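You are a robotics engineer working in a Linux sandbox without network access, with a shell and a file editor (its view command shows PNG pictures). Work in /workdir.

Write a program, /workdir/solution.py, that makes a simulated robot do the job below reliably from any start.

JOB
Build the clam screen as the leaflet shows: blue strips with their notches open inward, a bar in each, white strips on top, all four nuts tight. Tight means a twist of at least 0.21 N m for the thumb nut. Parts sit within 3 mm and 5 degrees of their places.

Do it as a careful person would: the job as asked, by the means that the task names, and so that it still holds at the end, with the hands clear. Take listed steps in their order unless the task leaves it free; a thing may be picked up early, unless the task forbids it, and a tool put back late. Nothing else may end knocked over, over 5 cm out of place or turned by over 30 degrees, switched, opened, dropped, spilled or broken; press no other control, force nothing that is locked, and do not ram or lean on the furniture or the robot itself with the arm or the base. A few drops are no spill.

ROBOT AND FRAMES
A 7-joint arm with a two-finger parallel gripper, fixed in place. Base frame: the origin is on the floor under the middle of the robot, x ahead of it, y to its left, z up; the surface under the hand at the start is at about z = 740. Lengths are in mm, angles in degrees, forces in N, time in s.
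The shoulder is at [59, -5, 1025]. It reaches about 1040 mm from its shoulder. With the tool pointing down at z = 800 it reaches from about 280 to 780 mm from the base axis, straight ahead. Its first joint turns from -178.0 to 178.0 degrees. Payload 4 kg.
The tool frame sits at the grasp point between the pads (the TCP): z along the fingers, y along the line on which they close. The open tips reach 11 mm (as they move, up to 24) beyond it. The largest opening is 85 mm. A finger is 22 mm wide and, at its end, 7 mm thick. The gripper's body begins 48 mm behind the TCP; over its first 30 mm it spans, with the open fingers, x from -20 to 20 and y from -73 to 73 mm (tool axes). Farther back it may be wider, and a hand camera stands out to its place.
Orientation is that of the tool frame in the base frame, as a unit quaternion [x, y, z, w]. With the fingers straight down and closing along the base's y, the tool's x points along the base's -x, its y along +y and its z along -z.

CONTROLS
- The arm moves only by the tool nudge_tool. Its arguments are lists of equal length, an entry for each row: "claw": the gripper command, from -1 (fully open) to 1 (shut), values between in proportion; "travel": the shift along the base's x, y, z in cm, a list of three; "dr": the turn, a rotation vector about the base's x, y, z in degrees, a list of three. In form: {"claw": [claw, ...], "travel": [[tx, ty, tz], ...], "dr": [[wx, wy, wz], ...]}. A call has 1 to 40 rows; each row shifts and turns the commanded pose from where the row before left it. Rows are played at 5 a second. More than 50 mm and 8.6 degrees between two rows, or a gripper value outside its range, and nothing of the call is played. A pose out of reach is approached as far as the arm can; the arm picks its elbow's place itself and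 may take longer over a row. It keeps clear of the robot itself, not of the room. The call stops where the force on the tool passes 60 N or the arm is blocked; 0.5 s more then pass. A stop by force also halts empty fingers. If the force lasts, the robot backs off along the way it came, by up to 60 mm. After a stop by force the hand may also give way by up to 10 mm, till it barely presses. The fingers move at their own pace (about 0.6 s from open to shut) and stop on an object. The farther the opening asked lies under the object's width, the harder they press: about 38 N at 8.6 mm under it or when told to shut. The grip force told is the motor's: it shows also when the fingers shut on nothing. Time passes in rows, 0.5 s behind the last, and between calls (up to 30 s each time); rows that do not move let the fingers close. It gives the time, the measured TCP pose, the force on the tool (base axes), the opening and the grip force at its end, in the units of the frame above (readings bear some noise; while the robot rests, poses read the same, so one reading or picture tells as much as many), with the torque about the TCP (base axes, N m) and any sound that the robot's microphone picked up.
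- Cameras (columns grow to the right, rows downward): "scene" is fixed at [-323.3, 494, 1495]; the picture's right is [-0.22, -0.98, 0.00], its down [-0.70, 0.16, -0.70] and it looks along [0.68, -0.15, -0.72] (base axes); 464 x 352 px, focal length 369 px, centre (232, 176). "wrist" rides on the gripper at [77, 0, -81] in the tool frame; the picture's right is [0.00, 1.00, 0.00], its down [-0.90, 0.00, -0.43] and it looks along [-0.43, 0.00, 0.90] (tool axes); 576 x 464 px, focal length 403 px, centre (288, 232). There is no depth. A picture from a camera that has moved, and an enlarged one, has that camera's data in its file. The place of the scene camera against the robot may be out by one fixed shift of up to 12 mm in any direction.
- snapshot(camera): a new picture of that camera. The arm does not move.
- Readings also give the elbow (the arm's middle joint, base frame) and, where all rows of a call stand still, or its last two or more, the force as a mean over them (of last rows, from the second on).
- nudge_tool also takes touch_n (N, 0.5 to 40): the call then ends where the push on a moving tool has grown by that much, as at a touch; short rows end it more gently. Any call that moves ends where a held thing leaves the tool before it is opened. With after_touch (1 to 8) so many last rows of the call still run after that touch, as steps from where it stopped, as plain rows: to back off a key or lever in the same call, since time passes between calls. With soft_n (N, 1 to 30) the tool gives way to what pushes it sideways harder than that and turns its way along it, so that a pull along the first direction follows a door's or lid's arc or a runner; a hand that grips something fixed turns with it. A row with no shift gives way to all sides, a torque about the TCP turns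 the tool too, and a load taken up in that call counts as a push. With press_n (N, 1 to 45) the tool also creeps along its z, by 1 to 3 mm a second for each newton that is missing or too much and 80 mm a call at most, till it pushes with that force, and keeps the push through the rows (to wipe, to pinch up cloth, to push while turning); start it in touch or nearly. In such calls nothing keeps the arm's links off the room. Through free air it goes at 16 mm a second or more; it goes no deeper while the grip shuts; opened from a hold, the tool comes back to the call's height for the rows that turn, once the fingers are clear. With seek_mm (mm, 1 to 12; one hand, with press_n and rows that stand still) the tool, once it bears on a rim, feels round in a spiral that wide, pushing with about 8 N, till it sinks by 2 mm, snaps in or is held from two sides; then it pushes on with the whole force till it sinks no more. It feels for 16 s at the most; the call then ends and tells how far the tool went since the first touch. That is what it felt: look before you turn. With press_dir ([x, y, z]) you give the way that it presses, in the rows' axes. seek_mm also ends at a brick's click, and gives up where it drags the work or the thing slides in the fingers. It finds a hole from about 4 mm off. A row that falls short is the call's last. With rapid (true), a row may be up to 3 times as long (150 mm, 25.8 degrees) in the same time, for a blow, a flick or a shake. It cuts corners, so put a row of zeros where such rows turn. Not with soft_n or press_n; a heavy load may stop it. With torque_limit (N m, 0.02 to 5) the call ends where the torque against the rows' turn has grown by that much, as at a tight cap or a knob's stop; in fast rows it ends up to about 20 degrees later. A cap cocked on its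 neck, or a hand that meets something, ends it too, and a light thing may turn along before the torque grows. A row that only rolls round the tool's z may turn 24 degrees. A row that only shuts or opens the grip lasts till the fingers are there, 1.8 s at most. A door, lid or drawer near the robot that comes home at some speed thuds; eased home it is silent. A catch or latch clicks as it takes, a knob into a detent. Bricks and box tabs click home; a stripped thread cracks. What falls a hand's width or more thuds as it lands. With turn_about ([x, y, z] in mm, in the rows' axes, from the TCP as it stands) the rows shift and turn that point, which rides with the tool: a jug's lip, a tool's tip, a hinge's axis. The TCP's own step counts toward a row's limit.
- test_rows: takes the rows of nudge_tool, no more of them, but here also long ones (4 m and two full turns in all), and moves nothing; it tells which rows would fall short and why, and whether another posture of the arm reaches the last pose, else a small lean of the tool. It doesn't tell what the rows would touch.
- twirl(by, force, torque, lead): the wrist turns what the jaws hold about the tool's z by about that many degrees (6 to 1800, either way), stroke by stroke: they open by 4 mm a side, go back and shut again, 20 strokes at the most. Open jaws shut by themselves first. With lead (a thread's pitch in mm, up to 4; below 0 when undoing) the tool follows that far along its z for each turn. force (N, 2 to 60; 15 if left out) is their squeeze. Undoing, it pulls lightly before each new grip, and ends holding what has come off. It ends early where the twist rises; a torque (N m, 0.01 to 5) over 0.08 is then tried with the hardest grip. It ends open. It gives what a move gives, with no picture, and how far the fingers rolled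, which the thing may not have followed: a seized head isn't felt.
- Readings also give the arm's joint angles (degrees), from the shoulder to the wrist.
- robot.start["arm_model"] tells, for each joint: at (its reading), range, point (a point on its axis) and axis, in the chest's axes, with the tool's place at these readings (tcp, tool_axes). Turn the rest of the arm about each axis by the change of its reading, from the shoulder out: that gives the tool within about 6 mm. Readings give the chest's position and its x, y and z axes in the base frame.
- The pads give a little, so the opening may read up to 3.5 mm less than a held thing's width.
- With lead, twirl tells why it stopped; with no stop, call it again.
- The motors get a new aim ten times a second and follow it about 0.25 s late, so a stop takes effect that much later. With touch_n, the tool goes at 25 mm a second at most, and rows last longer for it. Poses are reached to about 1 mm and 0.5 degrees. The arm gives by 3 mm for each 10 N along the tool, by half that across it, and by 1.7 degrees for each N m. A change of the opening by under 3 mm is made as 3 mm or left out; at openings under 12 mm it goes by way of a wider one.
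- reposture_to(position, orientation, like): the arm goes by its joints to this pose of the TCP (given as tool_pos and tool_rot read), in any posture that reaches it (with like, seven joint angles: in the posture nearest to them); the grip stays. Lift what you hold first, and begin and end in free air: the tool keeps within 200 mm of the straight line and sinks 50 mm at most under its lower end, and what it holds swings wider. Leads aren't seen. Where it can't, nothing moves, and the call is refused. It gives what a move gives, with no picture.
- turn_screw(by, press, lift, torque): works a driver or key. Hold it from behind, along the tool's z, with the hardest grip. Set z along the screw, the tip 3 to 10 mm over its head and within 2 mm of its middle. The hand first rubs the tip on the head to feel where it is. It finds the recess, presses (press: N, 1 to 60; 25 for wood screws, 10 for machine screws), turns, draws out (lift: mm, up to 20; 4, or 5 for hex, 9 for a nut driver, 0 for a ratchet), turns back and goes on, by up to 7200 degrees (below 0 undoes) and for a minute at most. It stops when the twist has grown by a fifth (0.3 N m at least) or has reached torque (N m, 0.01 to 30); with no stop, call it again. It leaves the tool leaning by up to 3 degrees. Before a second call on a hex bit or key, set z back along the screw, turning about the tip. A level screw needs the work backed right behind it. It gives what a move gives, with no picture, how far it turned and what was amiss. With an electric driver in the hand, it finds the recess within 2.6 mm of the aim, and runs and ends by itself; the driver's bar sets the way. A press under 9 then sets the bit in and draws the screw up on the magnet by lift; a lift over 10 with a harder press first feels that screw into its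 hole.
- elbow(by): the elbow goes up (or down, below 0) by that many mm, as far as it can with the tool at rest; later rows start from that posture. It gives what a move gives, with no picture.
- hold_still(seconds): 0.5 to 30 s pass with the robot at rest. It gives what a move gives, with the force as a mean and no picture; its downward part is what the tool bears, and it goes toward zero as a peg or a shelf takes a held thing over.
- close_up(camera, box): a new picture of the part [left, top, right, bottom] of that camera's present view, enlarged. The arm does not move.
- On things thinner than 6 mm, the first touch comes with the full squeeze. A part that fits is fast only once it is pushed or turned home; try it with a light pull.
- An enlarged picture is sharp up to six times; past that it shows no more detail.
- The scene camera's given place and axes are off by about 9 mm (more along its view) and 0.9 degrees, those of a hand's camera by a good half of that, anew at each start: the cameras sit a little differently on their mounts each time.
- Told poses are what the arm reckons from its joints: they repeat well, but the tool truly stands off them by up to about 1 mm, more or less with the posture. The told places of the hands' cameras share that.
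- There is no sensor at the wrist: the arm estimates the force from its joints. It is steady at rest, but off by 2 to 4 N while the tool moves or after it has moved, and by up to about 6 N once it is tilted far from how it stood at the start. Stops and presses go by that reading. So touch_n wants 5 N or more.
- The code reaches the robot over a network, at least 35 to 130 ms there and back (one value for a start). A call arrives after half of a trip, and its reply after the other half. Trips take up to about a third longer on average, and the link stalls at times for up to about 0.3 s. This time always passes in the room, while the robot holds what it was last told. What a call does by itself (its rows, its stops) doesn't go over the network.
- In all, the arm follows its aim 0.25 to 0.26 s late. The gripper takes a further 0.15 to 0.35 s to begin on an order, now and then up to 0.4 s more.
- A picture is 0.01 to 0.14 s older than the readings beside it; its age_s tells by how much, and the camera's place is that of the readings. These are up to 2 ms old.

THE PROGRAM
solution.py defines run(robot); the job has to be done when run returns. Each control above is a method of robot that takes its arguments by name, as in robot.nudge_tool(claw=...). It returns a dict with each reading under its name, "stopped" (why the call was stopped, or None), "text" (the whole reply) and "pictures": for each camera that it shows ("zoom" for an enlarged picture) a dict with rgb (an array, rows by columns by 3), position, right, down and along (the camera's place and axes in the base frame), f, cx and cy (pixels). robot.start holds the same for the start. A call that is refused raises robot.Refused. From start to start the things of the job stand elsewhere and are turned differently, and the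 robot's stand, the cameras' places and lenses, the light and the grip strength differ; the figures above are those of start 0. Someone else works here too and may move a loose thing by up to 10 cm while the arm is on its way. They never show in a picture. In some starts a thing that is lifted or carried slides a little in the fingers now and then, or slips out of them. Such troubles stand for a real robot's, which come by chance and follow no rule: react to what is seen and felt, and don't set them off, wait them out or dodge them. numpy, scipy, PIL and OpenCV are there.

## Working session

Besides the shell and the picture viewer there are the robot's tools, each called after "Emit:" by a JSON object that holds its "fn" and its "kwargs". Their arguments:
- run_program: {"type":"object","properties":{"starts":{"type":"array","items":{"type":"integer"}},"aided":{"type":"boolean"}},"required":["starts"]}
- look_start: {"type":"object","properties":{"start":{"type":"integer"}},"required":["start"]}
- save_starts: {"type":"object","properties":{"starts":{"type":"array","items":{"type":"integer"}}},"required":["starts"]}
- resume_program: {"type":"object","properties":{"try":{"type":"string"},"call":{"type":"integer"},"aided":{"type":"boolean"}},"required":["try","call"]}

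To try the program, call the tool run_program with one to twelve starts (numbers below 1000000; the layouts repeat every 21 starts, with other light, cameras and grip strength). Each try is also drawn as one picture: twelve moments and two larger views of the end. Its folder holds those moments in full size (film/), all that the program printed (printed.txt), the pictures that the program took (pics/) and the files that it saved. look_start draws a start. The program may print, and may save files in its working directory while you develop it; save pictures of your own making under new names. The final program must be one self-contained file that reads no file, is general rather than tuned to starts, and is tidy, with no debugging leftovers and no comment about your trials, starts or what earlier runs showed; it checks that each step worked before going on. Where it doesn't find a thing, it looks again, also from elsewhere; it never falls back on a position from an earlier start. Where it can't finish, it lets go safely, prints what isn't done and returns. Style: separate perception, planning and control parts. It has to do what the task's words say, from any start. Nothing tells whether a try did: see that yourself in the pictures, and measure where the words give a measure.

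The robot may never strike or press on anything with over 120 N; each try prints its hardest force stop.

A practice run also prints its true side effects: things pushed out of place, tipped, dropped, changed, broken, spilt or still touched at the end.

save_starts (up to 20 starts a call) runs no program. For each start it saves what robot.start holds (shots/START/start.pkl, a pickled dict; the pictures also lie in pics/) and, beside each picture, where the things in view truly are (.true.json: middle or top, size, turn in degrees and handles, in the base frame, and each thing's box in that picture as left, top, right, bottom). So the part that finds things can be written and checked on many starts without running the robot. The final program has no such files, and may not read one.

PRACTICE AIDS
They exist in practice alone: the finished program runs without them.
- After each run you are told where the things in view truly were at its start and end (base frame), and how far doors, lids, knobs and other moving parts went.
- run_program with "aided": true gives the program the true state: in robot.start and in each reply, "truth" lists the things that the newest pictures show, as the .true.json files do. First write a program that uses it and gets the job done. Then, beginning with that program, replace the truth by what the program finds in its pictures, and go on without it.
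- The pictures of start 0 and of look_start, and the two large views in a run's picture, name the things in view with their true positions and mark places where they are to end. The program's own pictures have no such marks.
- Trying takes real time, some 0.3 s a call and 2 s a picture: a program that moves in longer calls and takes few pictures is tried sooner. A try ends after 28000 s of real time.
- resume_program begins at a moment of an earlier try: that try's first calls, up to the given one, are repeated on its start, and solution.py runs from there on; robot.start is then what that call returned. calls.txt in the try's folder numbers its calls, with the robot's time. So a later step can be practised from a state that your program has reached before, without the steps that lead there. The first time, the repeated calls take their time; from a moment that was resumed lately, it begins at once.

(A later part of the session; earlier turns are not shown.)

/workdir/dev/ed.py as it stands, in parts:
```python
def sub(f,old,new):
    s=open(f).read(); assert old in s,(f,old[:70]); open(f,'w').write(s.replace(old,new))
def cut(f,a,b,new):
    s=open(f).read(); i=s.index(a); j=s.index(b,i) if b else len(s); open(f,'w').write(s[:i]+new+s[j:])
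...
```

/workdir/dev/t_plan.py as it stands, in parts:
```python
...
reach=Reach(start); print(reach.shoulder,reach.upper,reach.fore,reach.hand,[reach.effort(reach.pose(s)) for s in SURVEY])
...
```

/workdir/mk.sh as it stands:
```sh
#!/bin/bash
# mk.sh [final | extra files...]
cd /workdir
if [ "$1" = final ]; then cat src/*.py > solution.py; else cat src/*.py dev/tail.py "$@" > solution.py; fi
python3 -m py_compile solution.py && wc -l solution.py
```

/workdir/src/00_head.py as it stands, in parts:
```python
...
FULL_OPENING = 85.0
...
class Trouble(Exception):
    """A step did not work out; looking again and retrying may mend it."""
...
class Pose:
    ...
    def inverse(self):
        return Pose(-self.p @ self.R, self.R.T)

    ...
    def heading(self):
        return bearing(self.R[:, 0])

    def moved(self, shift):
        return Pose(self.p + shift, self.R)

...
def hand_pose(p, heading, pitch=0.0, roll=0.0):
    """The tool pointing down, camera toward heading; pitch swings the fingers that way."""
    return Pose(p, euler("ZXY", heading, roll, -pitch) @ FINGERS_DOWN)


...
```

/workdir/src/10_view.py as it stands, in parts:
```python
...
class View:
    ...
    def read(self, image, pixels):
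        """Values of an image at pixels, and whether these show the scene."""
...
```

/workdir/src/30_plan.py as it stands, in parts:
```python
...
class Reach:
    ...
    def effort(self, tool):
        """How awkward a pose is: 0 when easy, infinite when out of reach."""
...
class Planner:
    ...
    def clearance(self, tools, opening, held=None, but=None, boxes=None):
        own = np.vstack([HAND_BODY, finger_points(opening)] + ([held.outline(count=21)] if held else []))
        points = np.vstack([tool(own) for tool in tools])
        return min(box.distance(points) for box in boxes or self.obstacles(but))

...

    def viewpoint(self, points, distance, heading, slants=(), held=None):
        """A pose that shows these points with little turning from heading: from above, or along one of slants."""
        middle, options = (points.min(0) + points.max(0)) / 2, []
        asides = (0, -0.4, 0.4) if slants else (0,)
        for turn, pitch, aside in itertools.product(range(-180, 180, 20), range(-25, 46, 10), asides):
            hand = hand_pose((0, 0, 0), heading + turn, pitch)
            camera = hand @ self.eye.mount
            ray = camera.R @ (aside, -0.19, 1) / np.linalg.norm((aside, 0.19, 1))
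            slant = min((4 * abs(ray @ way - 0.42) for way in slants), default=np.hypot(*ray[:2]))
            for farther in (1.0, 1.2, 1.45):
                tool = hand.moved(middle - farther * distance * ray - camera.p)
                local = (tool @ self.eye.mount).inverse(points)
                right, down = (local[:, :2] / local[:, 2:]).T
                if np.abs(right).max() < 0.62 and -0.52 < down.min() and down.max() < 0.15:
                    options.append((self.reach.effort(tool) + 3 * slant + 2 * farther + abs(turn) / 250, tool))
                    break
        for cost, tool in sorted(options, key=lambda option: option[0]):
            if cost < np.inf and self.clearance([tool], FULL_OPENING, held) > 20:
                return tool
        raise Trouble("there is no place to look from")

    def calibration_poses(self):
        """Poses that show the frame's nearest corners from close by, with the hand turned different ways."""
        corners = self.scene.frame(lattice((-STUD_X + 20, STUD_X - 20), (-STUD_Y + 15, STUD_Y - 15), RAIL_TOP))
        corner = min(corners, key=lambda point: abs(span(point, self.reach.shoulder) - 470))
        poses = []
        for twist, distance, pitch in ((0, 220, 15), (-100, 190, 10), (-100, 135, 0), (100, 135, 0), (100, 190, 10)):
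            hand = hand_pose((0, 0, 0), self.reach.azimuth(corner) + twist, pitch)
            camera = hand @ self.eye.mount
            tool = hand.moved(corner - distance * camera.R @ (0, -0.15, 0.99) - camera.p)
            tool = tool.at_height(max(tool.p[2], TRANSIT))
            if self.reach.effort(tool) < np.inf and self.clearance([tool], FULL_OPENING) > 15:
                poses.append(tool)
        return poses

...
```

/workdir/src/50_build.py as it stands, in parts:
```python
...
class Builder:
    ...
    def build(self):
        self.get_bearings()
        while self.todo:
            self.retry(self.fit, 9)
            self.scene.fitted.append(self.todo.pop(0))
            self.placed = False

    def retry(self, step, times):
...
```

```bash
cd /workdir && cat dev/tail.py dev/ed.py dev/lib.py dev/sum.sh dev/tr.sh; cat /tmp/x7.py; ls runs/023_start22 | head; grep -n "Trouble\|EXP\|triang\|stranger" runs/023_start22/log.txt | cut -c1-250 | head -80
```

```text
# ---- dev logging
import pickle as _pk, time as _tm, traceback as _tb
np.set_printoptions(suppress=True, linewidth=200, precision=2)
_LOG = open("log.txt", "w", buffering=1); _S = dict(t=0.0, calls=0, pic=0, depth=0, b=None); _REC = []
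def _say(*a): print(f"{_S['t']:7.1f} c{_S['calls']:<4}" + " " * _S["depth"], *a, file=_LOG)
def _fmt(x):
    if isinstance(x, Pose): return str(np.r_[x.p, Rotation.from_matrix(x.R).as_euler("ZYX", degrees=True)])
    if isinstance(x, Part): return f"{x.kind}{_fmt(x.pose)}w{x.wall}"
    if isinstance(x, View): return f"pic{x.index}"
    if isinstance(x, (list, tuple)): return "[" + ",".join(map(_fmt, x[:4])) + "]"
    if isinstance(x, Grasp): return f"pick{x.pick.p}{np.array(hand_angles(x.pick))} o{x.opening}"
    if isinstance(x, float): return f"{x:.2f}"
    if isinstance(x, np.ndarray) and x.size > 6: return "pts"
    return str(x)[:100]
class _Robot:
    def __init__(s, r): s._r = r; s.start = r.start; s.Refused = r.Refused
    def __getattr__(s, name):
        def call(**k):
            _S["calls"] += 1
            try: o = getattr(s._r, name)(**k)
            except s._r.Refused as e: _S["calls"] -= 1; _say("REFUSED", name, e); raise
            _S["t"] = o.get("time", _S["t"])
            if o.get("truth"): _S["truth"] = _S["last"] = o["truth"]
            extra = {x: o[x] for x in o if x not in ("stopped", "text", "time", "tool_pos", "tool_rot", "wrist_force", "wrist_torque", "width", "grasp_force", "joint angles", "elbow", "chest position", "chest axes", "pictures", "truth", "mean force") and not x.startswith("joints allow")}
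            if name != "snapshot":
                opts = {x: k[x] for x in k if x not in ("claw", "travel", "dr")}
                odd = [l for l in o["text"].split("\n") if ":" not in l[:60]]
                _say(".", name[:5], len(k.get("claw", "")), opts or "", o["tool_pos"], "F", o["wrist_force"], "w", o["width"], "q", [round(q) for q in o["joint angles"]], (o["stopped"] or "")[:110], extra or "", [l[:200] for l in odd if l != o["stopped"]] or "")
            return o
        return call
def _wrap(cls, name, quiet=False):
    f = getattr(cls, name)
    def g(self, *a, **k):
        if not quiet: _say(">", name, *map(_fmt, a))
        if cls is Builder and name in ("fit", "seat_strip", "seat_bar", "seat_nut", "tighten", "withdraw", "retrieve"): _checkpoint(name)
        if cls is Gauge: _REC.append((name, self.view.index, _pk.dumps((a, k))))
        if name in ("check_strip", "check_bar", "tighten"): _say("  u", round(_S.get("u", 0), 1))
        if name == "let_go" and self.held: _S["u"] = (self.arm.pose @ self.held.pose).p[2] - TABLE
        _S["depth"] += 1
        try: r = f(self, *a, **k)
        except Trouble as e:
            _S["depth"] -= 1
            if not getattr(e, "told", 0): _say("!! TROUBLE", name, f"pic{_S['pic']}", e); e.told = 1
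            raise
        _S["depth"] -= 1
        if quiet: _say("=", name, f"pic{_S['pic']}", _fmt(r))
        if name == "gauge_held": g_ = self.held.pose.inverse; _say("  grip", g_.p, np.array(hand_angles(g_)))
        if cls is Eye and name == "calibrate": _say("  mount", _fmt(self.nominal.inverse @ self.mount))
        if name in ("get_bearings",): _say("  leaflet", _fmt(self.scene.leaflet), [(p.kind, round(p.score, 2)) for p in self.scene.loose]); _say("  nuts", [p.pose.p for p in self.scene.of_kind("nut")])
        return r
    setattr(cls, name, g)
_VIEWS = {}; _CHECK = []
def _checkpoint(name):
    b = _S["b"]
    _CHECK.append((name, _S["calls"], _pk.dumps(dict(b={k: v for k, v in b.__dict__.items() if k not in ("arm", "eye", "scene", "reach", "planner", "get_bearings")}, scene=b.scene.__dict__, eye={k: v for k, v in b.eye.__dict__.items() if k not in ("robot", "arm")}, claw=b.arm.opening, aim=b.arm.aim, reach=b.reach.__dict__))))
_look = Eye.look
def _look2(self):
    v = _look(self); _S["pic"] += 1; v.index = _S["pic"]
    _VIEWS[v.index] = dict(call=_S["calls"], width=self.arm.width, reading=(v.reading.p, v.reading.R), eye=[(self.nominal.p, self.nominal.R), (self.mount.p, self.mount.R), self.offset], table=self.table_colour, truth=_S.pop("truth", None))
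    return v
Eye.look = _look2
for _n, _f in list(vars(Builder).items()):
    if callable(_f) and _n not in ("__init__", "retry", "travel", "look_from", "look_at", "tool_for", "build", "lower_held", "bring_frame_in_reach", "frame_in_reach", "missing", "inspect"): _wrap(Builder, _n, _n in ("gauge_held", "underside", "touch_top", "work_down"))
for _n, _f in list(vars(Gauge).items()):
    if callable(_f) and _n[0] != "_": _wrap(Gauge, _n, True)
_tri = triangulate
def triangulate(s):
    r = _tri(s); _REC.append(("tri", s[0][0].index, _pk.dumps((([(v.index, p) for v, p in s], r), {}))))
    _say("= triangulate", [(v.index, round(p.score, 2)) for v, p in s], _fmt(r), r.axis[:, 2] - TABLE, "truth", sorted([(round(span(t["centre"], r.pose.p)), t["centre"], t["yaw"]) for t in _S.get("last") or []])[:1]); return r
_wrap(Scene, "stranger_in", True); _wrap(Eye, "calibrate", True); _wrap(Planner, "grasp", True); _wrap(Planner, "frame_move", True)
_init = Builder.__init__
def _init2(self, robot):
    if _RESUME: robot.start = dict(robot.start, **_RESUME["start"])
    _init(self, robot); _S["b"] = self
    if _RESUME:
        import base64, io
        class U(_pk.Unpickler):
            def find_class(s, m, n): return globals()[n] if n in ("Pose", "Part", "Grasp") else super().find_class(m, n)
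        st = U(io.BytesIO(base64.b64decode(_RESUME["state"]))).load()
        self.__dict__.update(st["b"]); self.scene.__dict__.update(st["scene"]); self.eye.__dict__.update(st["eye"]); self.arm.opening = st["claw"]; self.arm.holding = bool(self.held); self.arm.aim = st["aim"]; self.reach.__dict__.update(st["reach"])
        self.get_bearings = lambda: None; _S["calls"] = _RESUME["call"]
Builder.__init__ = _init2
_run = run
def run(robot):
    import sys, types
    m = sys.modules.setdefault(Pose.__module__, types.ModuleType(Pose.__module__))
    for c in (Pose, Part, Grasp): setattr(m, c.__name__, c)
    try: _run(_Robot(robot))
    except Exception: _say(_tb.format_exc()); raise
    finally:
        _say("cpu", _tm.process_time()); _pk.dump(dict(views=_VIEWS, rec=_REC, check=_CHECK), open("log.pkl", "wb"))
        print("troubles:", sum("!! TROUBLE" in l for l in open("log.txt")))
_RESUME = None
def sub(f,old,new):
    s=open(f).read(); assert old in s,(f,old[:70]); open(f,'w').write(s.replace(old,new))
def cut(f,a,b,new):
    s=open(f).read(); i=s.index(a); j=s.index(b,i) if b else len(s); open(f,'w').write(s[:i]+new+s[j:])
H,V,G,P,A,B=['/workdir/src/'+n+'.py' for n in ('00_head','10_view','20_gauge','30_plan','40_arm','50_build')]
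T='/workdir/dev/tail.py'
import glob,pickle,sys,time,numpy as np
np.set_printoptions(suppress=True,linewidth=200,precision=2)
exec(''.join(open(f).read() for f in sorted(glob.glob('/workdir/src/*.py'))))
from PIL import Image,ImageDraw
class FakeEye:
    def __init__(s):
        s.nominal=Pose((77,0,-80.9),euler('xyz',-25.5,0,90)); s.mount=s.nominal; s.offset=np.zeros(3); s.slack=10; s.table_colour=np.array([95,150,100.])
KIND={'screen frame':'frame','steel bar':'bar','notched strip':'blue','clamp strip':'white','thumb nut':'nut'}
def truths(L):
    T=[]
    for l in L:
        for t in (l.get('truth') or l['o'].get('truth') or []):
            k=KIND.get(t['name']); c=np.array(t['centre'])
            if k and not any(k==a and span(c,b)<5 for a,b,_ in T): T.append((k,c,t['yaw']+(90 if k=='bar' else 0)))
    return T
def outline(view,kind,pose,im,col):
    if kind=='leaflet': P=[(0,-212,0),(0,212,0),(157,212,267),(157,-212,267)]
    else:
        a,b,h=(332,200,20) if kind=='frame' else SIZE[kind]; P=[(-a/2,-b/2,h),(a/2,-b/2,h),(a/2,b/2,h),(-a/2,b/2,h)]
    cv2.polylines(im,[(view.project(pose(P))*16).astype(np.int32)],True,col,1,cv2.LINE_AA,4)

TRACES=[]
_Trace=Trace
class Trace(_Trace):
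    def __init__(s,view,tone,pose,edges,reach,least=0.1):
        super().__init__(view,tone,pose,edges,reach,least); s.pose,s.edges=pose,edges; TRACES[:]=[s]
def overlay(v,z=1):
    im=cv2.resize(v.rgb.astype(np.uint8),None,fx=z,fy=z,interpolation=cv2.INTER_CUBIC)
    cs,_=cv2.findContours(cv2.resize(v.clear,None,fx=z,fy=z,interpolation=cv2.INTER_NEAREST),cv2.RETR_LIST,cv2.CHAIN_APPROX_SIMPLE); cv2.drawContours(im,cs,-1,(255,0,255),1)
    for tr in TRACES:
        for p in tr.view.project(tr.pose(tr.edges[:,0])): cv2.circle(im,tuple(((p+.5)*z-.5).clip(-1e4,1e4).round().astype(int).tolist()),1,(255,0,0),-1)
        for p in tr.pixels: cv2.circle(im,tuple(((p+.5)*z-.5).round().astype(int).tolist()),1,(255,255,0),-1)
    TRACES.clear()
    return im
def sheet(ims,cols,f='/tmp/a.png'):
    ims=list(ims)+[np.zeros_like(ims[0])]*(-len(ims)%cols)
    Image.fromarray(np.vstack([np.hstack(ims[i:i+cols]) for i in range(0,len(ims),cols)])).save(f)

import json,io
class _U(pickle.Unpickler):
    def find_class(s,m,n): return globals()[n] if n in ('Pose','Part','Grasp') else super().find_class(m,n)
def unp(b): return _U(io.BytesIO(b)).load()
def show(p): return np.r_[p.p,Rotation.from_matrix(p.R).as_euler('ZYX',degrees=True)]
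class Run:
    def __init__(s,d):
        s.d=glob.glob(f'/workdir/runs/{d}*')[0]; s.log=pickle.load(open(s.d+'/log.pkl','rb')); s.files=[f for f in sorted(glob.glob(s.d+'/pics/*wrist.png'),key=lambda f:int(f.split('/')[-1].split('_')[0])) if not f.split('/')[-1].startswith('000')]
        s.files=s.files[len(s.files)-len(s.log['views']):]
    def view(s,k):
        m=s.log['views'][k]; f=s.files[k-1]; j=json.load(open(f[:-4]+'.json')); j['rgb']=np.array(Image.open(f).convert('RGB'))
        e=FakeEye(); e.nominal=Pose(*m['eye'][0]); e.mount=Pose(*m['eye'][1]); e.offset=m['eye'][2]; e.table_colour=np.float32(m['table'])
        return View(j,e,Pose(*m['reading']),m['width'])
    def calls(s,k=None): return [(n,i,unp(b)) for n,i,b in s.log['rec'] if k is None or i==k]
    def state(s,k):
        c=s.log['views'][k]['call']; return unp([b for n,cc,b in s.log['check'] if cc<=c][-1])
def plot(sc,frames=(),marks=()):
    im=np.full((800,800,3),255,np.uint8); P=lambda p:np.c_[(p[:,0]+200)*.55,800-(p[:,1]+300)*.55].astype(np.int32)
    for p in P(sc.bare.data): cv2.circle(im,tuple(p.tolist()),1,(0,190,0),-1)
    for p in sc.loose: cv2.polylines(im,[cv2.convexHull(P(p.outline()))],True,(0,0,0))
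    for f in (sc.frame,*frames): cv2.polylines(im,[cv2.convexHull(P(f(lattice((-166,166),(-100,100),0))))],True,(0,0,255))
    for r in (340,690,760): cv2.polylines(im,[P(r*unit(np.arange(-50,101.))+(59,-5,0))],False,(255,0,255))
    for m in marks: cv2.circle(im,tuple(P(m[None])[0].tolist()),3,(255,0,0),-1)
    return im
#!/bin/bash
# sum.sh prefix : short digest of runs
for r in /workdir/runs/$1*; do echo "== $(basename $r)"; sed -e 's/  */ /g' $r/log.txt | awk '
/= underside/{ if($6!=u){u=$6}; next}
/c[0-9]* u /{printf "u%s ",$4; next}
/press_n/{printf "J(%.0f) ",u; next}
/ nudge 39 \[/{printf "O(%.0f) ",u; next}
/= strip_lift/{printf "L%s ",$6; next}
/= wall_beyond/{printf "W%s ",$6; next}
/ twirl /{match($0,/rolled.: [-0-9.]*/); printf "t%d%s ",substr($0,RSTART+9,RLENGTH-9),($0~/torque asked/?"!":""); next}
/= touch_top/{printf "top%s ",$6; next}
/> clear_or_draw/{printf "DRAW "; next}
/> set_down/{printf "SETDOWN "; next}
/> survey/{printf "S "; next}
/TROUBLE|Error|Traceback/{print "\n  " substr($0,1,150)}
END{print ""}'; done
#!/bin/bash
# tr.sh run [before] [after] [max] : log lines around troubles
grep -m ${4:-3} -B${2:-8} -A${3:-2} '!! TROUBLE' /workdir/runs/$1*/log.txt | sed -e 's/  */ /g' -e 's/ 0\. 0\. *\]/]/g' -e "s/{'touch_n': \([0-9.]*\)}/T\1/" -e 's/stopped in row \([0-9]*\): the force on the tool changed.*/TOUCH\1/' | cut -c1-${W:-190}

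_lu = Builder.line_up; _DROP = dict(n=0, done=set())
def _line_up(self):
    key = len(self.todo)
    if key not in _DROP["done"]:
        _DROP["done"].add(key); arm = self.arm; _DROP["n"] += 1
        route = self.planner.route(arm.aim, arm.joints[6], self.tool_for(beside(self.seat)), arm.width, self.held)
        r = (5, 6, 4, 7, 5, 3, 6)[_DROP["n"] % 7]; route = (route + route[-1:] * 9)[:r + 1]
        arm._play(route, [0] * (r - 2) + [arm.width + 14] * 3); arm.grip(0); _say("EXP drop", self.held.kind, r)
        raise Slip("test drop")
    _lu(self)
Builder.line_up = _line_up
Builder.tighten = lambda self, seat: None
calls.txt
film
film.png
log.pkl
log.txt
pics
printed.txt
solution.py
54:  104.6 c46    EXP drop blue 6
65:  109.3 c50      = stranger_in pic21 blue[589.6  208.73 776.    71.62   0.     0.  ]w0
67:  115.5 c52      = stranger_in pic22 blue[590.06 223.82 776.    67.88   0.     0.  ]w0
69:  120.6 c54      = stranger_in pic23 blue[593.64 211.53 776.    75.62   0.     0.  ]w0
70:  120.6 c54     = triangulate [(21, 0.83), (22, 0.69), (23, 0.9)] blue[587.49 201.61 765.99  72.53  -9.23   0.  ]w0 [ 8.16 58.83] truth [(2, [589.0, 203.0, 776.0], 72.0)]
165:  207.8 c99    EXP drop blue 4
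```

```bash
cd /workdir && sed -n '160,230p' runs/023_start22/log.txt | sed -e 's/  */ /g' | cut -c1-220; cat runs/023_start22/printed.txt; tail -5 runs/023_start22/log.txt | cut -c1-300; wc -l runs/023_start22/log.txt
```

```text
 201.8 c95 . nudge 5 {'touch_n': 8.0} [734.8, 270.9, 764.5] F [-0.8, 0.2, 2.0] w 40.0 q [16, 71, -17, 38, 14, 66, 20] 
 203.2 c96 . nudge 1 [735.5, 270.0, 766.1] F [0.6, -0.5, 3.8] w 22.0 q [16, 71, -17, 38, 14, 66, 21] 
 204.8 c97 . nudge 5 [734.8, 270.9, 788.5] F [1.9, -1.0, -1.3] w 22.0 q [16, 69, -17, 38, 14, 68, 21] 
 206.4 c98 . nudge 5 [705.5, 284.8, 844.7] F [-1.1, 0.6, 1.3] w 36.4 q [19, 61, -14, 45, 13, 68, -4] 
 207.8 c99 . nudge 1 [705.6, 284.9, 844.3] F [0.4, 0.6, 2.2] w 0.0 q [19, 61, -14, 45, 13, 68, -4] 
 207.8 c99 EXP drop blue 4
 207.8 c99 !! TROUBLE fit pic35 test drop
 207.8 c99 > recover test drop
 207.8 c99 > fit 1
 207.8 c99 > find_frame
 207.8 c99 > spot_frame
 210.5 c100 . nudge 10 [470.0, 336.4, 1050.1] F [0.4, -0.2, 1.2] w 85.2 q [22, 22, -24, 83, 10, 62, -2] 
 210.5 c101 = frame pic36 [507.84 374.45 740. 128.51 0. 0. ]
 210.5 c101 > retrieve
 210.5 c101 > sight_lost
 210.5 c101 !! TROUBLE sight_lost pic36 there is no place to look from
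 210.5 c101 > recover there is no place to look from
 210.5 c101 > fit 2
 210.5 c101 > find_frame
 210.5 c101 > spot_frame
 212.0 c102 . nudge 3 [471.2, 335.9, 1050.8] F [0.4, -0.7, 0.1] w 85.2 q [22, 22, -24, 82, 10, 62, -2] 
 212.0 c103 = frame pic37 [507.82 374.48 740. 128.54 0. 0. ]
 212.0 c103 > retrieve
 212.0 c103 > sight_lost
 212.0 c103 !! TROUBLE sight_lost pic37 there is no place to look from
 212.0 c103 > recover there is no place to look from
 212.0 c103 > fit 3
 212.0 c103 > find_frame
 212.0 c103 > spot_frame
 213.6 c104 . nudge 3 [471.2, 335.9, 1050.8] F [0.3, -0.7, 0.1] w 85.2 q [22, 22, -24, 82, 10, 62, -2] 
 213.6 c105 = frame pic38 [507.8 374.48 740. 128.53 0. 0. ]
 213.6 c105 > retrieve
 213.6 c105 > sight_lost
 213.6 c105 !! TROUBLE sight_lost pic38 there is no place to look from
 213.6 c105 > recover there is no place to look from
 213.6 c105 > fit 4
 213.6 c105 > find_frame
 213.6 c105 > spot_frame
 215.2 c106 . nudge 3 [470.4, 335.4, 1050.5] F [0.1, -0.9, 0.8] w 85.2 q [22, 22, -24, 82, 9, 62, -2] 
 215.2 c107 = frame pic39 [507.79 374.61 740. 128.53 0. 0. ]
 215.2 c107 > retrieve
 215.2 c107 > sight_lost
 215.2 c107 !! TROUBLE sight_lost pic39 there is no place to look from
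 215.2 c107 > recover there is no place to look from
 215.2 c107 > fit 5
 215.2 c107 > find_frame
 215.2 c107 > spot_frame
 216.8 c108 . nudge 3 [470.8, 335.9, 1050.7] F [-0.8, -0.9, 0.3] w 85.2 q [22, 22, -24, 82, 9, 63, -2] 
 216.8 c109 = frame pic40 [508.07 374.47 740. 128.53 0. 0. ]
 216.8 c109 > retrieve
 216.8 c109 > sight_lost
 216.8 c109 !! TROUBLE sight_lost pic40 there is no place to look from
 216.8 c109 > recover there is no place to look from
 216.8 c109 > fit 6
 216.8 c109 > find_frame
 216.8 c109 > spot_frame
 218.3 c110 . nudge 3 [470.8, 335.9, 1050.8] F [-0.8, -1.0, 0.4] w 85.2 q [22, 22, -24, 82, 9, 63, -2] 
 218.3 c111 = frame pic41 [508. 374.46 740. 128.54 0. 0. ]
 218.3 c111 > retrieve
 218.3 c111 > sight_lost
 218.3 c111 !! TROUBLE sight_lost pic41 there is no place to look from
 218.3 c111 > recover there is no place to look from
 218.3 c111 > fit 7
 218.3 c111 > find_frame
 218.3 c111 > spot_frame
 219.9 c112 . nudge 3 [470.8, 335.9, 1050.8] F [-0.8, -0.9, 0.3] w 85.2 q [22, 22, -24, 82, 9, 63, -2] 
 219.9 c113 = frame pic42 [508.04 374.48 740. 128.53 0. 0. ]
 219.9 c113 > retrieve
 219.9 c113 > sight_lost
 219.9 c113 !! TROUBLE sight_lost pic42 there is no place to look from
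 219.9 c113 > recover there is no place to look from
Not finished: there is no place to look from. Still to fit: blue, bar, bar, bar, bar, bar, bar, bar, bar, white, white, nut, nut, nut, nut.
troubles: 11
  221.4 c115    !! TROUBLE sight_lost pic43 there is no place to look from
  221.4 c115  > recover there is no place to look from
  221.4 c115  > withdraw
  223.4 c116   . nudge 5  [423.6, 297.5, 1069.9] F [1.2, 0.2, -0.7] w 85.2 q [25, 24, -22, 74, 9, 84, -7]   
  223.4 c116  cpu 43.762416003
242 runs/023_start22/log.txt
```

```bash
cd /workdir && cat > /tmp/e1.py <<'EOF'
exec(open('/workdir/dev/ed.py').read())
cut(P, '    def viewpoint(self', '    def calibration_poses', '''    def viewpoint(self, points, distance, heading, slants=(), held=None):
        """A pose that shows these points, or else their middle part, with little turning from heading.

        It looks down from above, or aslant along one of the level directions in slants.
        """
        middle = (points.min(0) + points.max(0)) / 2
        for share in (1.0, 0.85, 0.7, 0.5):
            options = self._viewpoints(middle, share * (points - middle), distance, heading, slants)
            for cost, tool in sorted(options, key=lambda option: option[0]):
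                if cost < np.inf and self.clearance([tool], FULL_OPENING, held) > 20:
                    return tool
        raise Trouble("there is no place to look from")

    def _viewpoints(self, middle, offsets, distance, heading, slants):
        asides = (0, -0.4, 0.4) if slants else (0,)
        for turn, pitch, aside in itertools.product(range(-180, 180, 20), range(-25, 46, 10), asides):
            hand = hand_pose((0, 0, 0), heading + turn, pitch)
            camera = hand @ self.eye.mount
            ray = camera.R @ (aside, -0.19, 1) / np.linalg.norm((aside, 0.19, 1))
            slant = min((4 * abs(ray @ way - 0.42) for way in slants), default=np.hypot(*ray[:2]))
            for farther in (1.0, 1.2, 1.45):
                tool = hand.moved(middle - farther * distance * ray - camera.p)
                local = (tool @ self.eye.mount).inverse(middle + offsets)
                right, down = (local[:, :2] / local[:, 2:]).T
                if np.abs(right).max() < 0.62 and -0.52 < down.min() and down.max() < 0.15:
                    yield self.reach.effort(tool) + 3 * slant + 2 * farther + abs(turn) / 250, tool
                    break

''')
sub(B, "self.retry(self.fit, 9)", "self.retry(self.fit, 12)")
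EOF
python3 /tmp/e1.py && ./mk.sh /tmp/x7.py && cat dev/t_plan.py
```

```text
1946 solution.py
exec(open('/workdir/dev/lib.py').read())
LAY=pickle.load(open('dev/layouts.pkl','rb')); start=pickle.load(open('shots/0/start.pkl','rb'))
reach=Reach(start); print(reach.shoulder,reach.upper,reach.fore,reach.hand,[reach.effort(reach.pose(s)) for s in SURVEY])
for d in sorted(glob.glob('runs/009_start*')+glob.glob('runs/010_start*')):
    n=int(d.split('start')[1])%21
    if n not in LAY or (len(sys.argv)>1 and str(n) not in sys.argv[1:]): continue
    l=LAY[n]; L=pickle.load(open(d+'/survey.pkl','rb')); eye=FakeEye(); V=[View(x['pic'],eye,None,85) for x in L[1:]]
    sc=Scene(); sc._note_table(V); sc.leaflet=max((f for v in V for f in Chart(v).find('leaflet')),key=lambda f:f[0])[1]
    for k,c,y in l['things']:
        if k=='frame': sc.frame=Pose.level(*c[:2],740,y)
        else: sc.loose.append(Part(k,Pose.level(*c[:2],745 if k=='bar' else 740,y),1 if k=='blue' else 0))
    pl=Planner(sc,eye,reach); t=time.process_time(); out=[]
    if not pl.workable(sc.frame):
        goal,bl=pl.frame_move(); out.append(f'drag {span(goal.p,sc.frame.p):.0f} {wrap(goal.heading-sc.frame.heading):.0f} nuts {len(bl)} t{time.process_time()-t:.1f}')
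        for b in bl:
            p,g=pl.grasp([b]); sc.loose.remove(b); held=g.part.at(g.hold.inverse); sc.loose.append(held.at(pl.free_spot(held,goal))); out.append(str(sc.loose[-1].pose.p[:2].round()))
        pl.frame_hold(goal); sc.frame=goal
    for seat in seats():
        try:
            p,g=pl.grasp(sc.of_kind(seat.kind),seat); pl.viewpoint(p.outline(10),300,0)
            sc.loose.remove(p); a=g.part.pose@g.pick; b=sc.frame@beside(g.seat)@g.hold; held=g.part.at(g.hold.inverse)
            R=pl.route(a,wrap(a.heading-reach.azimuth(a.p)),b,22,held); c=pl.clearance([r for r in R if r.p[2]>TRANSIT-1],22,held)
            pl.viewpoint(seat.within(sc.frame).outline(10),260,b.heading,(sc.frame@seat.pose).R[:,1])
            _,pi,ro=hand_angles(g.pick); out.append(f'{seat.kind[0]}{pi+0.01:.0f}'+(f'/{ro:.0f}' if abs(ro)>1 else '')+(f'o{g.opening}' if g.opening!=OPENINGS[seat.kind][0] else '')+(f'c{c:.0f}' if c<10 else '')+('!' if any(np.isinf(reach.effort(r)) for r in R) else ''))
        except (Trouble,IndexError) as e: out.append(f'[{seat.kind}: {str(e)[:14]}]')
        sc.fitted.append(seat)
    print(n,' '.join(out),f't{time.process_time()-t:.0f}',flush=True)
```

Emit:
{"fn": "run_program", "kwargs": {"starts": [22], "aided": true}}

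```text
start 22: the program ran to its end; ended at 925 s after 471 calls; force stops 0; side effects: none; picture: runs/024_start22/film.png
truly, at the start (base frame, mm): screen frame middle [507.0, 374.0, 769.0], turned -51.0 degrees; steel bar middle [249.0, 734.0, 750.0], turned -70.0 degrees; steel bar middle [257.0, 705.0, 750.0], turned -70.0 degrees; steel bar middle [268.0, 677.0, 750.0], turned -70.0 degrees; steel bar middle [281.0, 650.0, 750.0], turned -70.0 degrees; steel bar middle [292.0, 622.0, 750.0], turned -70.0 degrees; steel bar middle [300.0, 593.0, 750.0], turned -70.0 degrees; steel bar middle [307.0, 564.0, 750.0], turned -70.0 degrees; steel bar middle [319.0, 536.0, 750.0], turned -70.0 degrees; notched strip middle [606.0, 156.0, 748.0], turned 41.0 degrees; clamp strip middle [726.0, 105.0, 745.0], turned 44.0 degrees; notched strip middle [684.0, 154.0, 748.0], turned 47.0 degrees; clamp strip middle [837.0, 57.0, 745.0], turned 47.0 degrees; thumb nut middle [250.0, 437.0, 748.0], turned 81.0 degrees; thumb nut middle [277.0, 313.0, 748.0], turned 28.0 degrees; thumb nut middle [256.0, 367.0, 748.0], turned 106.0 degrees
truly, at the end (base frame, mm): screen frame middle [508.0, 374.0, 769.0], turned -51.0 degrees; steel bar middle [253.0, 728.0, 757.0], turned -86.0 degrees; steel bar middle [482.0, 639.0, 745.0], turned -78.0 degrees; steel bar middle [497.0, 386.0, 770.0], turned 129.0 degrees; steel bar middle [517.0, 361.0, 770.0], turned -51.0 degrees; steel bar middle [555.0, 313.0, 770.0], turned -51.0 degrees; steel bar middle [575.0, 289.0, 770.0], turned -51.0 degrees; steel bar middle [478.0, 410.0, 770.0], turned 129.0 degrees; steel bar middle [536.0, 338.0, 770.0], turned 129.0 degrees; notched strip middle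 [574.0, 428.0, 768.0], turned -51.0 degrees; clamp strip middle [726.0, 105.0, 745.0], turned 44.0 degrees; notched strip middle [441.0, 320.0, 768.0], turned 129.0 degrees; clamp strip middle [837.0, 57.0, 745.0], turned 47.0 degrees; thumb nut middle [250.0, 437.0, 748.0], turned 81.0 degrees; thumb nut middle [277.0, 313.0, 748.0], turned 28.0 degrees; thumb nut middle [256.0, 367.0, 748.0], turned 106.0 degrees
Not finished: can't reach the fallen bar part. Still to fit: bar, bar, white, white, nut, nut, nut, nut.
troubles: 21
```

```bash
cd /workdir && grep -n "TROUBLE\|EXP\|triang\|stranger\|set_down\|> grab" runs/024_start22/log.txt | sed -e 's/  */ /g' | cut -c1-230 | head -120
```

```text
54: 105.7 c46 EXP drop blue 6
55: 105.7 c46 !! TROUBLE fit pic19 test drop
65: 110.5 c50 = stranger_in pic21 blue[591.61 208.5 776. 71.5 0. 0. ]w0
67: 116.5 c52 = stranger_in pic22 blue[592.44 223.71 776. 67.88 0. 0. ]w0
69: 121.6 c54 = stranger_in pic23 blue[596.99 214.04 776. 75.5 0. 0. ]w0
70: 121.6 c54 = triangulate [(21, 0.83), (22, 0.69), (23, 0.9)] blue[589.85 201.41 765.62 72.46 -9.07 -0. ]w0 [ 8.22 58.02] truth [(2, [591.0, 203.0, 776.0], 72.0)]
71: 121.6 c54 > grab blue[589.85 201.41 765.62 72.46 -9.07 -0. ]w0
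76: 131.6 c58 > set_down [507.39 374.16 740. 128.77 0. 0. ]
145: 192.9 c90 EXP drop blue 4
146: 192.9 c90 !! TROUBLE fit pic31 test drop
156: 200.2 c94 = stranger_in pic33 blue[100.35 491.01 740. 123.63 0. 0. ]w0
158: 204.8 c96 = stranger_in pic34 blue[ 79.37 487.51 776. 123.75 0. 0. ]w0
161: 210.6 c99 = stranger_in pic35 blue[116.86 499.64 776. 123.75 0. 0. ]w0
162: 210.6 c99 = triangulate [(33, 0.94), (34, 0.85), (35, 0.87)] blue[100.24 490.98 739.26 123.7 0.01 -0. ]w0 [6.88 6.84] truth [(1, [101.0, 491.0, 748.0], 123.0)]
227: 263.0 c129 EXP drop bar 7
228: 263.0 c129 !! TROUBLE fit pic43 test drop
238: 269.4 c133 = stranger_in pic45 bar[472.08 439.72 776. 29.88 0. 0. ]w0
241: 282.3 c136 = stranger_in pic46 bar[474.42 443.67 776. 29.88 0. 0. ]w0
244: 295.3 c139 = stranger_in pic47 bar[470.91 438.75 776. 29.75 0. 0. ]w0
245: 295.3 c139 = triangulate [(45, 0.83), (46, 0.85), (47, 0.86)] bar[471.54 440.68 773.49 29.84 0.06 0. ]w0 [38.59 38.38] truth [(1, [473.0, 441.0, 777.0], -60.0)]
246: 295.3 c139 > grab bar[471.54 440.68 773.49 29.84 0.06 0. ]w0
251: 306.6 c143 > set_down [507.75 374.15 740. 128.81 0. 0. ]
304: 361.1 c170 EXP drop bar 5
305: 361.1 c170 !! TROUBLE fit pic53 test drop
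315: 367.3 c174 = stranger_in pic55 bar[368.89 512.46 740. 26. 0. 0. ]w0
317: 371.0 c176 = stranger_in pic56 bar[375.6 514.71 740. 25.75 0. 0. ]w0
319: 374.6 c178 = stranger_in pic57 bar[355.3 506.65 740. 26. 0. 0. ]w0
320: 374.6 c178 = triangulate [(55, 0.7), (56, 0.79), (57, 0.65)] bar[369.04 512.3 741.54 25.89 -0.28 0. ]w0 [6.09 7. ] truth [(7, [376.0, 515.0, 745.0], 115.0)]
321: 374.6 c178 > grab bar[369.04 512.3 741.54 25.89 -0.28 0. ]w0
326: 387.2 c182 > set_down [507.86 374.07 740. 128.77 0. 0. ]
379: 443.3 c209 EXP drop bar 3
380: 443.3 c209 !! TROUBLE fit pic63 test drop
390: 449.4 c213 = stranger_in pic65 bar[174.55 538.25 740. 80.13 0. 0. ]w0
392: 455.9 c215 = stranger_in pic66 bar[174.93 537.44 740. 79.88 0. 0. ]w0
394: 460.5 c217 = stranger_in pic67 bar[173.98 537.83 740. 79.88 0. 0. ]w0
395: 460.5 c217 = triangulate [(65, 0.84), (66, 0.87), (67, 0.87)] bar[174.64 538.24 741. 79.96 -0.07 0. ]w0 [5.89 6.12] truth [(2, [175.0, 540.0, 745.0], 170.0)]
443: 502.9 c240 EXP drop bar 6
444: 502.9 c240 !! TROUBLE fit pic73 test drop
454: 510.1 c244 = stranger_in pic75 bar[338.07 605.11 776. 23.25 0. 0. ]w0
456: 513.7 c246 = stranger_in pic76 bar[324.82 613.14 776. 22. 0. 0. ]w0
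458: 517.6 c248 = stranger_in pic77 bar[347.37 595.28 776. 24.75 0. 0. ]w0
459: 517.6 c248 = triangulate [(75, 0.8), (76, 0.78), (77, 0.82)] bar[335.83 605.83 746.34 23.15 -3.23 -0. ]w0 [ 6.17 16.49] truth [(10, [345.0, 609.0, 750.0], -66.0)]
460: 517.6 c248 > grab bar[335.83 605.83 746.34 23.15 -3.23 -0. ]w0
465: 528.0 c252 > set_down [507.92 373.71 740. 128.72 0. 0. ]
520: 582.4 c281 EXP drop bar 5
521: 582.4 c281 !! TROUBLE fit pic83 test drop
531: 589.0 c285 = stranger_in pic85 bar[353.56 614.84 740. 16.5 0. 0. ]w0
533: 592.7 c287 = stranger_in pic86 bar[354.51 612.22 740. 16.62 0. 0. ]w0
535: 598.4 c289 = stranger_in pic87 bar[354.22 597.44 776. 16.75 0. 0. ]w0
536: 598.4 c289 = triangulate [(85, 0.81), (86, 0.84), (87, 0.79)] bar[354.32 613.39 746.8 16.6 -0.11 -0. ]w0 [11.62 11.99] truth [(3, [352.0, 612.0, 750.0], -129.0)]
537: 598.4 c289 > grab bar[354.32 613.39 746.8 16.6 -0.11 -0. ]w0
541: 606.6 c292 !! TROUBLE grab pic87 missed the fallen bar part
552: 614.7 c297 = stranger_in pic89 bar[353.88 614.7 740. 17. 0. 0. ]w0
555: 620.0 c300 = stranger_in pic90 bar[353.58 618.81 758. 17.12 0. 0. ]w0
557: 624.8 c302 = stranger_in pic91 bar[353.28 598.74 776. 17.25 0. 0. ]w0
558: 624.8 c302 = triangulate [(89, 0.81), (90, 0.8), (91, 0.79)] bar[353.93 613.82 746.54 17.11 -0.09 0. ]w0 [11.4 11.67] truth [(2, [352.0, 613.0, 750.0], -129.0)]
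559: 624.8 c302 > grab bar[353.93 613.82 746.54 17.11 -0.09 0. ]w0
564: 634.5 c306 > set_down [507.68 374.04 740. 128.74 0. 0. ]
620: 692.2 c336 EXP drop bar 6
621: 692.2 c336 !! TROUBLE fit pic97 test drop
631: 699.6 c340 = stranger_in pic99 bar[300.95 673.53 776. -0.38 0. 0. ]w0
633: 703.2 c342 = stranger_in pic100 bar[302.71 679.03 758. -0.38 0. 0. ]w0
636: 712.8 c345 = stranger_in pic101 bar[303.95 677.28 758. -0.5 0. 0. ]w0
637: 712.8 c345 = triangulate [(99, 0.81), (100, 0.83), (101, 0.81)] bar[301.11 678.5 754.72 -0.38 0.2 0. ]w0 [20.04 19.41] truth [(3, [304.0, 678.0, 757.0], -90.0)]
638: 712.8 c345 > grab bar[301.11 678.5 754.72 -0.38 0.2 0. ]w0
643: 724.2 c349 > set_down [507.89 374.06 740. 128.77 0. 0. ]
695: 776.4 c375 EXP drop bar 4
696: 776.4 c375 !! TROUBLE fit pic107 test drop
706: 784.4 c379 = stranger_in pic109 bar[254.31 723.81 776. 3.88 0. 0. ]w0
708: 788.3 c381 = stranger_in pic110 bar[252.07 728.43 776. 3.88 0. 0. ]w0
711: 792.4 c384 = stranger_in pic111 bar[252.94 721.22 776. 3.88 0. 0. ]w0
712: 792.4 c384 = triangulate [(109, 0.73), (110, 0.75), (111, 0.76)] bar[253.1 729.08 753.25 3.88 0. 0. ]w0 [18.25 18.25] truth [(1, [253.0, 728.0, 757.0], -86.0)]
713: 792.4 c384 > grab bar[253.1 729.08 753.25 3.88 0. 0. ]w0
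714: 792.4 c384 !! TROUBLE grab pic111 can't reach the fallen bar part
724: 799.6 c388 = stranger_in pic113 bar[250.71 725.43 776. 3.88 0. 0. ]w0
726: 802.9 c390 = stranger_in pic114 bar[252.05 728.52 776. 3.88 0. 0. ]w0
728: 805.0 c392 = stranger_in pic115 bar[258.16 722.07 776. 3.88 0. 0. ]w0
729: 805.0 c392 = triangulate [(113, 0.73), (114, 0.75), (115, 0.75)] bar[250.06 728.83 754.94 3.88 0. 0. ]w0 [19.94 19.94] truth [(3, [253.0, 728.0, 757.0], -86.0)]
730: 805.0 c392 > grab bar[250.06 728.83 754.94 3.88 0. 0. ]w0
731: 805.0 c392 !! TROUBLE grab pic115 can't reach the fallen bar part
741: 812.0 c396 = stranger_in pic117 bar[252.45 725.36 776. 3.88 0. 0. ]w0
743: 815.4 c398 = stranger_in pic118 bar[252.03 728.6 776. 4. 0. 0. ]w0
746: 818.6 c401 = stranger_in pic119 bar[258.14 722.16 776. 3.88 0. 0. ]w0
747: 818.6 c401 = triangulate [(117, 0.74), (118, 0.75), (119, 0.75)] bar[252.18 728.96 754.76 3.98 0.38 0. ]w0 [20.37 19.15] truth [(1, [253.0, 728.0, 757.0], -86.0)]
748: 818.6 c401 > grab bar[252.18 728.96 754.76 3.98 0.38 0. ]w0
749: 818.6 c401 !! TROUBLE grab pic119 can't reach the fallen bar part
759: 825.7 c405 = stranger_in pic121 bar[254.97 725.48 776. 3.75 0. 0. ]w0
761: 829.0 c407 = stranger_in pic122 bar[252.55 728.62 776. 4. 0. 0. ]w0
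763: 831.1 c409 = stranger_in pic123 bar[258.17 721.89 776. 3.88 0. 0. ]w0
764: 831.1 c409 = triangulate [(121, 0.72), (122, 0.75), (123, 0.75)] bar[254.71 729.11 754.26 3.94 0.37 0. ]w0 [19.85 18.66] truth [(2, [253.0, 728.0, 757.0], -86.0)]
765: 831.1 c409 > grab bar[254.71 729.11 754.26 3.94 0.37 0. ]w0
766: 831.1 c409 !! TROUBLE grab pic123 can't reach the fallen bar part
776: 838.0 c413 = stranger_in pic125 bar[255.47 725.75 776. 3.88 0. 0. ]w0
778: 841.4 c415 = stranger_in pic126 bar[252.58 728.35 776. 3.88 0. 0. ]w0
781: 844.6 c418 = stranger_in pic127 bar[258.19 721.88 776. 3.88 0. 0. ]w0
782: 844.6 c418 = triangulate [(125, 0.73), (126, 0.75), (127, 0.75)] bar[255.03 729.05 754.59 3.87 -0. 0. ]w0 [19.59 19.59] truth [(2, [253.0, 728.0, 757.0], -86.0)]
783: 844.6 c418 > grab bar[255.03 729.05 754.59 3.87 -0. 0. ]w0
784: 844.6 c418 !! TROUBLE grab pic127 can't reach the fallen bar part
794: 851.6 c422 = stranger_in pic129 bar[254.74 725.71 776. 3.88 0. 0. ]w0
796: 854.9 c424 = stranger_in pic130 bar[251.81 728.82 776. 3.88 0. 0. ]w0
798: 857.0 c426 = stranger_in pic131 bar[258.19 722.15 776. 3.88 0. 0. ]w0
799: 857.0 c426 = triangulate [(129, 0.74), (130, 0.76), (131, 0.75)] bar[254.21 729.39 753.94 3.87 0. 0. ]w0 [18.94 18.94] truth [(2, [253.0, 728.0, 757.0], -86.0)]
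800: 857.0 c426 > grab bar[254.21 729.39 753.94 3.87 0. 0. ]w0
801: 857.0 c426 !! TROUBLE grab pic131 can't reach the fallen bar part
811: 864.0 c430 = stranger_in pic133 bar[252.48 725.43 776. 3.88 0. 0. ]w0
813: 867.1 c432 = stranger_in pic134 bar[255.03 729.13 758. 3.88 0. 0. ]w0
816: 870.5 c435 = stranger_in pic135 bar[252.94 721.19 776. 3.88 0. 0. ]w0
817: 870.5 c435 = triangulate [(133, 0.73), (134, 0.75), (135, 0.76)] bar[251.84 729.08 752.79 3.88 0. 0. ]w0 [17.79 17.79] truth [(2, [253.0, 728.0, 757.0], -86.0)]
818: 870.5 c435 > grab bar[251.84 729.08 752.79 3.88 0. 0. ]w0
819: 870.5 c435 !! TROUBLE grab pic135 can't reach the fallen bar part
829: 877.6 c439 = stranger_in pic137 bar[255.25 725.6 776. 3.75 0. 0. ]w0
831: 881.0 c441 = stranger_in pic138 bar[252.57 728.73 776. 4. 0. 0. ]w0
833: 883.1 c443 = stranger_in pic139 bar[258.2 722. 776. 3.88 0. 0. ]w0
834: 883.1 c443 = triangulate [(137, 0.73), (138, 0.75), (139, 0.75)] bar[255. 729.23 754.24 3.94 0.38 0. ]w0 [19.83 18.64] truth [(2, [253.0, 728.0, 757.0], -86.0)]
835: 883.1 c443 > grab bar[255. 729.23 754.24 3.94 0.38 0. ]w0
836: 883.1 c443 !! TROUBLE grab pic139 can't reach the fallen bar part
846: 890.1 c447 = stranger_in pic141 bar[255.51 725.64 776. 3.88 0. 0. ]w0
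848: 893.4 c449 = stranger_in pic142 bar[252.57 728.99 776. 3.88 0. 0. ]w0
851: 896.7 c452 = stranger_in pic143 bar[258.72 722.05 776. 3.88 0. 0. ]w0
852: 896.7 c452 = triangulate [(141, 0.73), (142, 0.75), (143, 0.75)] bar[254.98 729.5 753.36 3.87 0. 0. ]w0 [18.36 18.36] truth [(2, [253.0, 728.0, 757.0], -86.0)]
```

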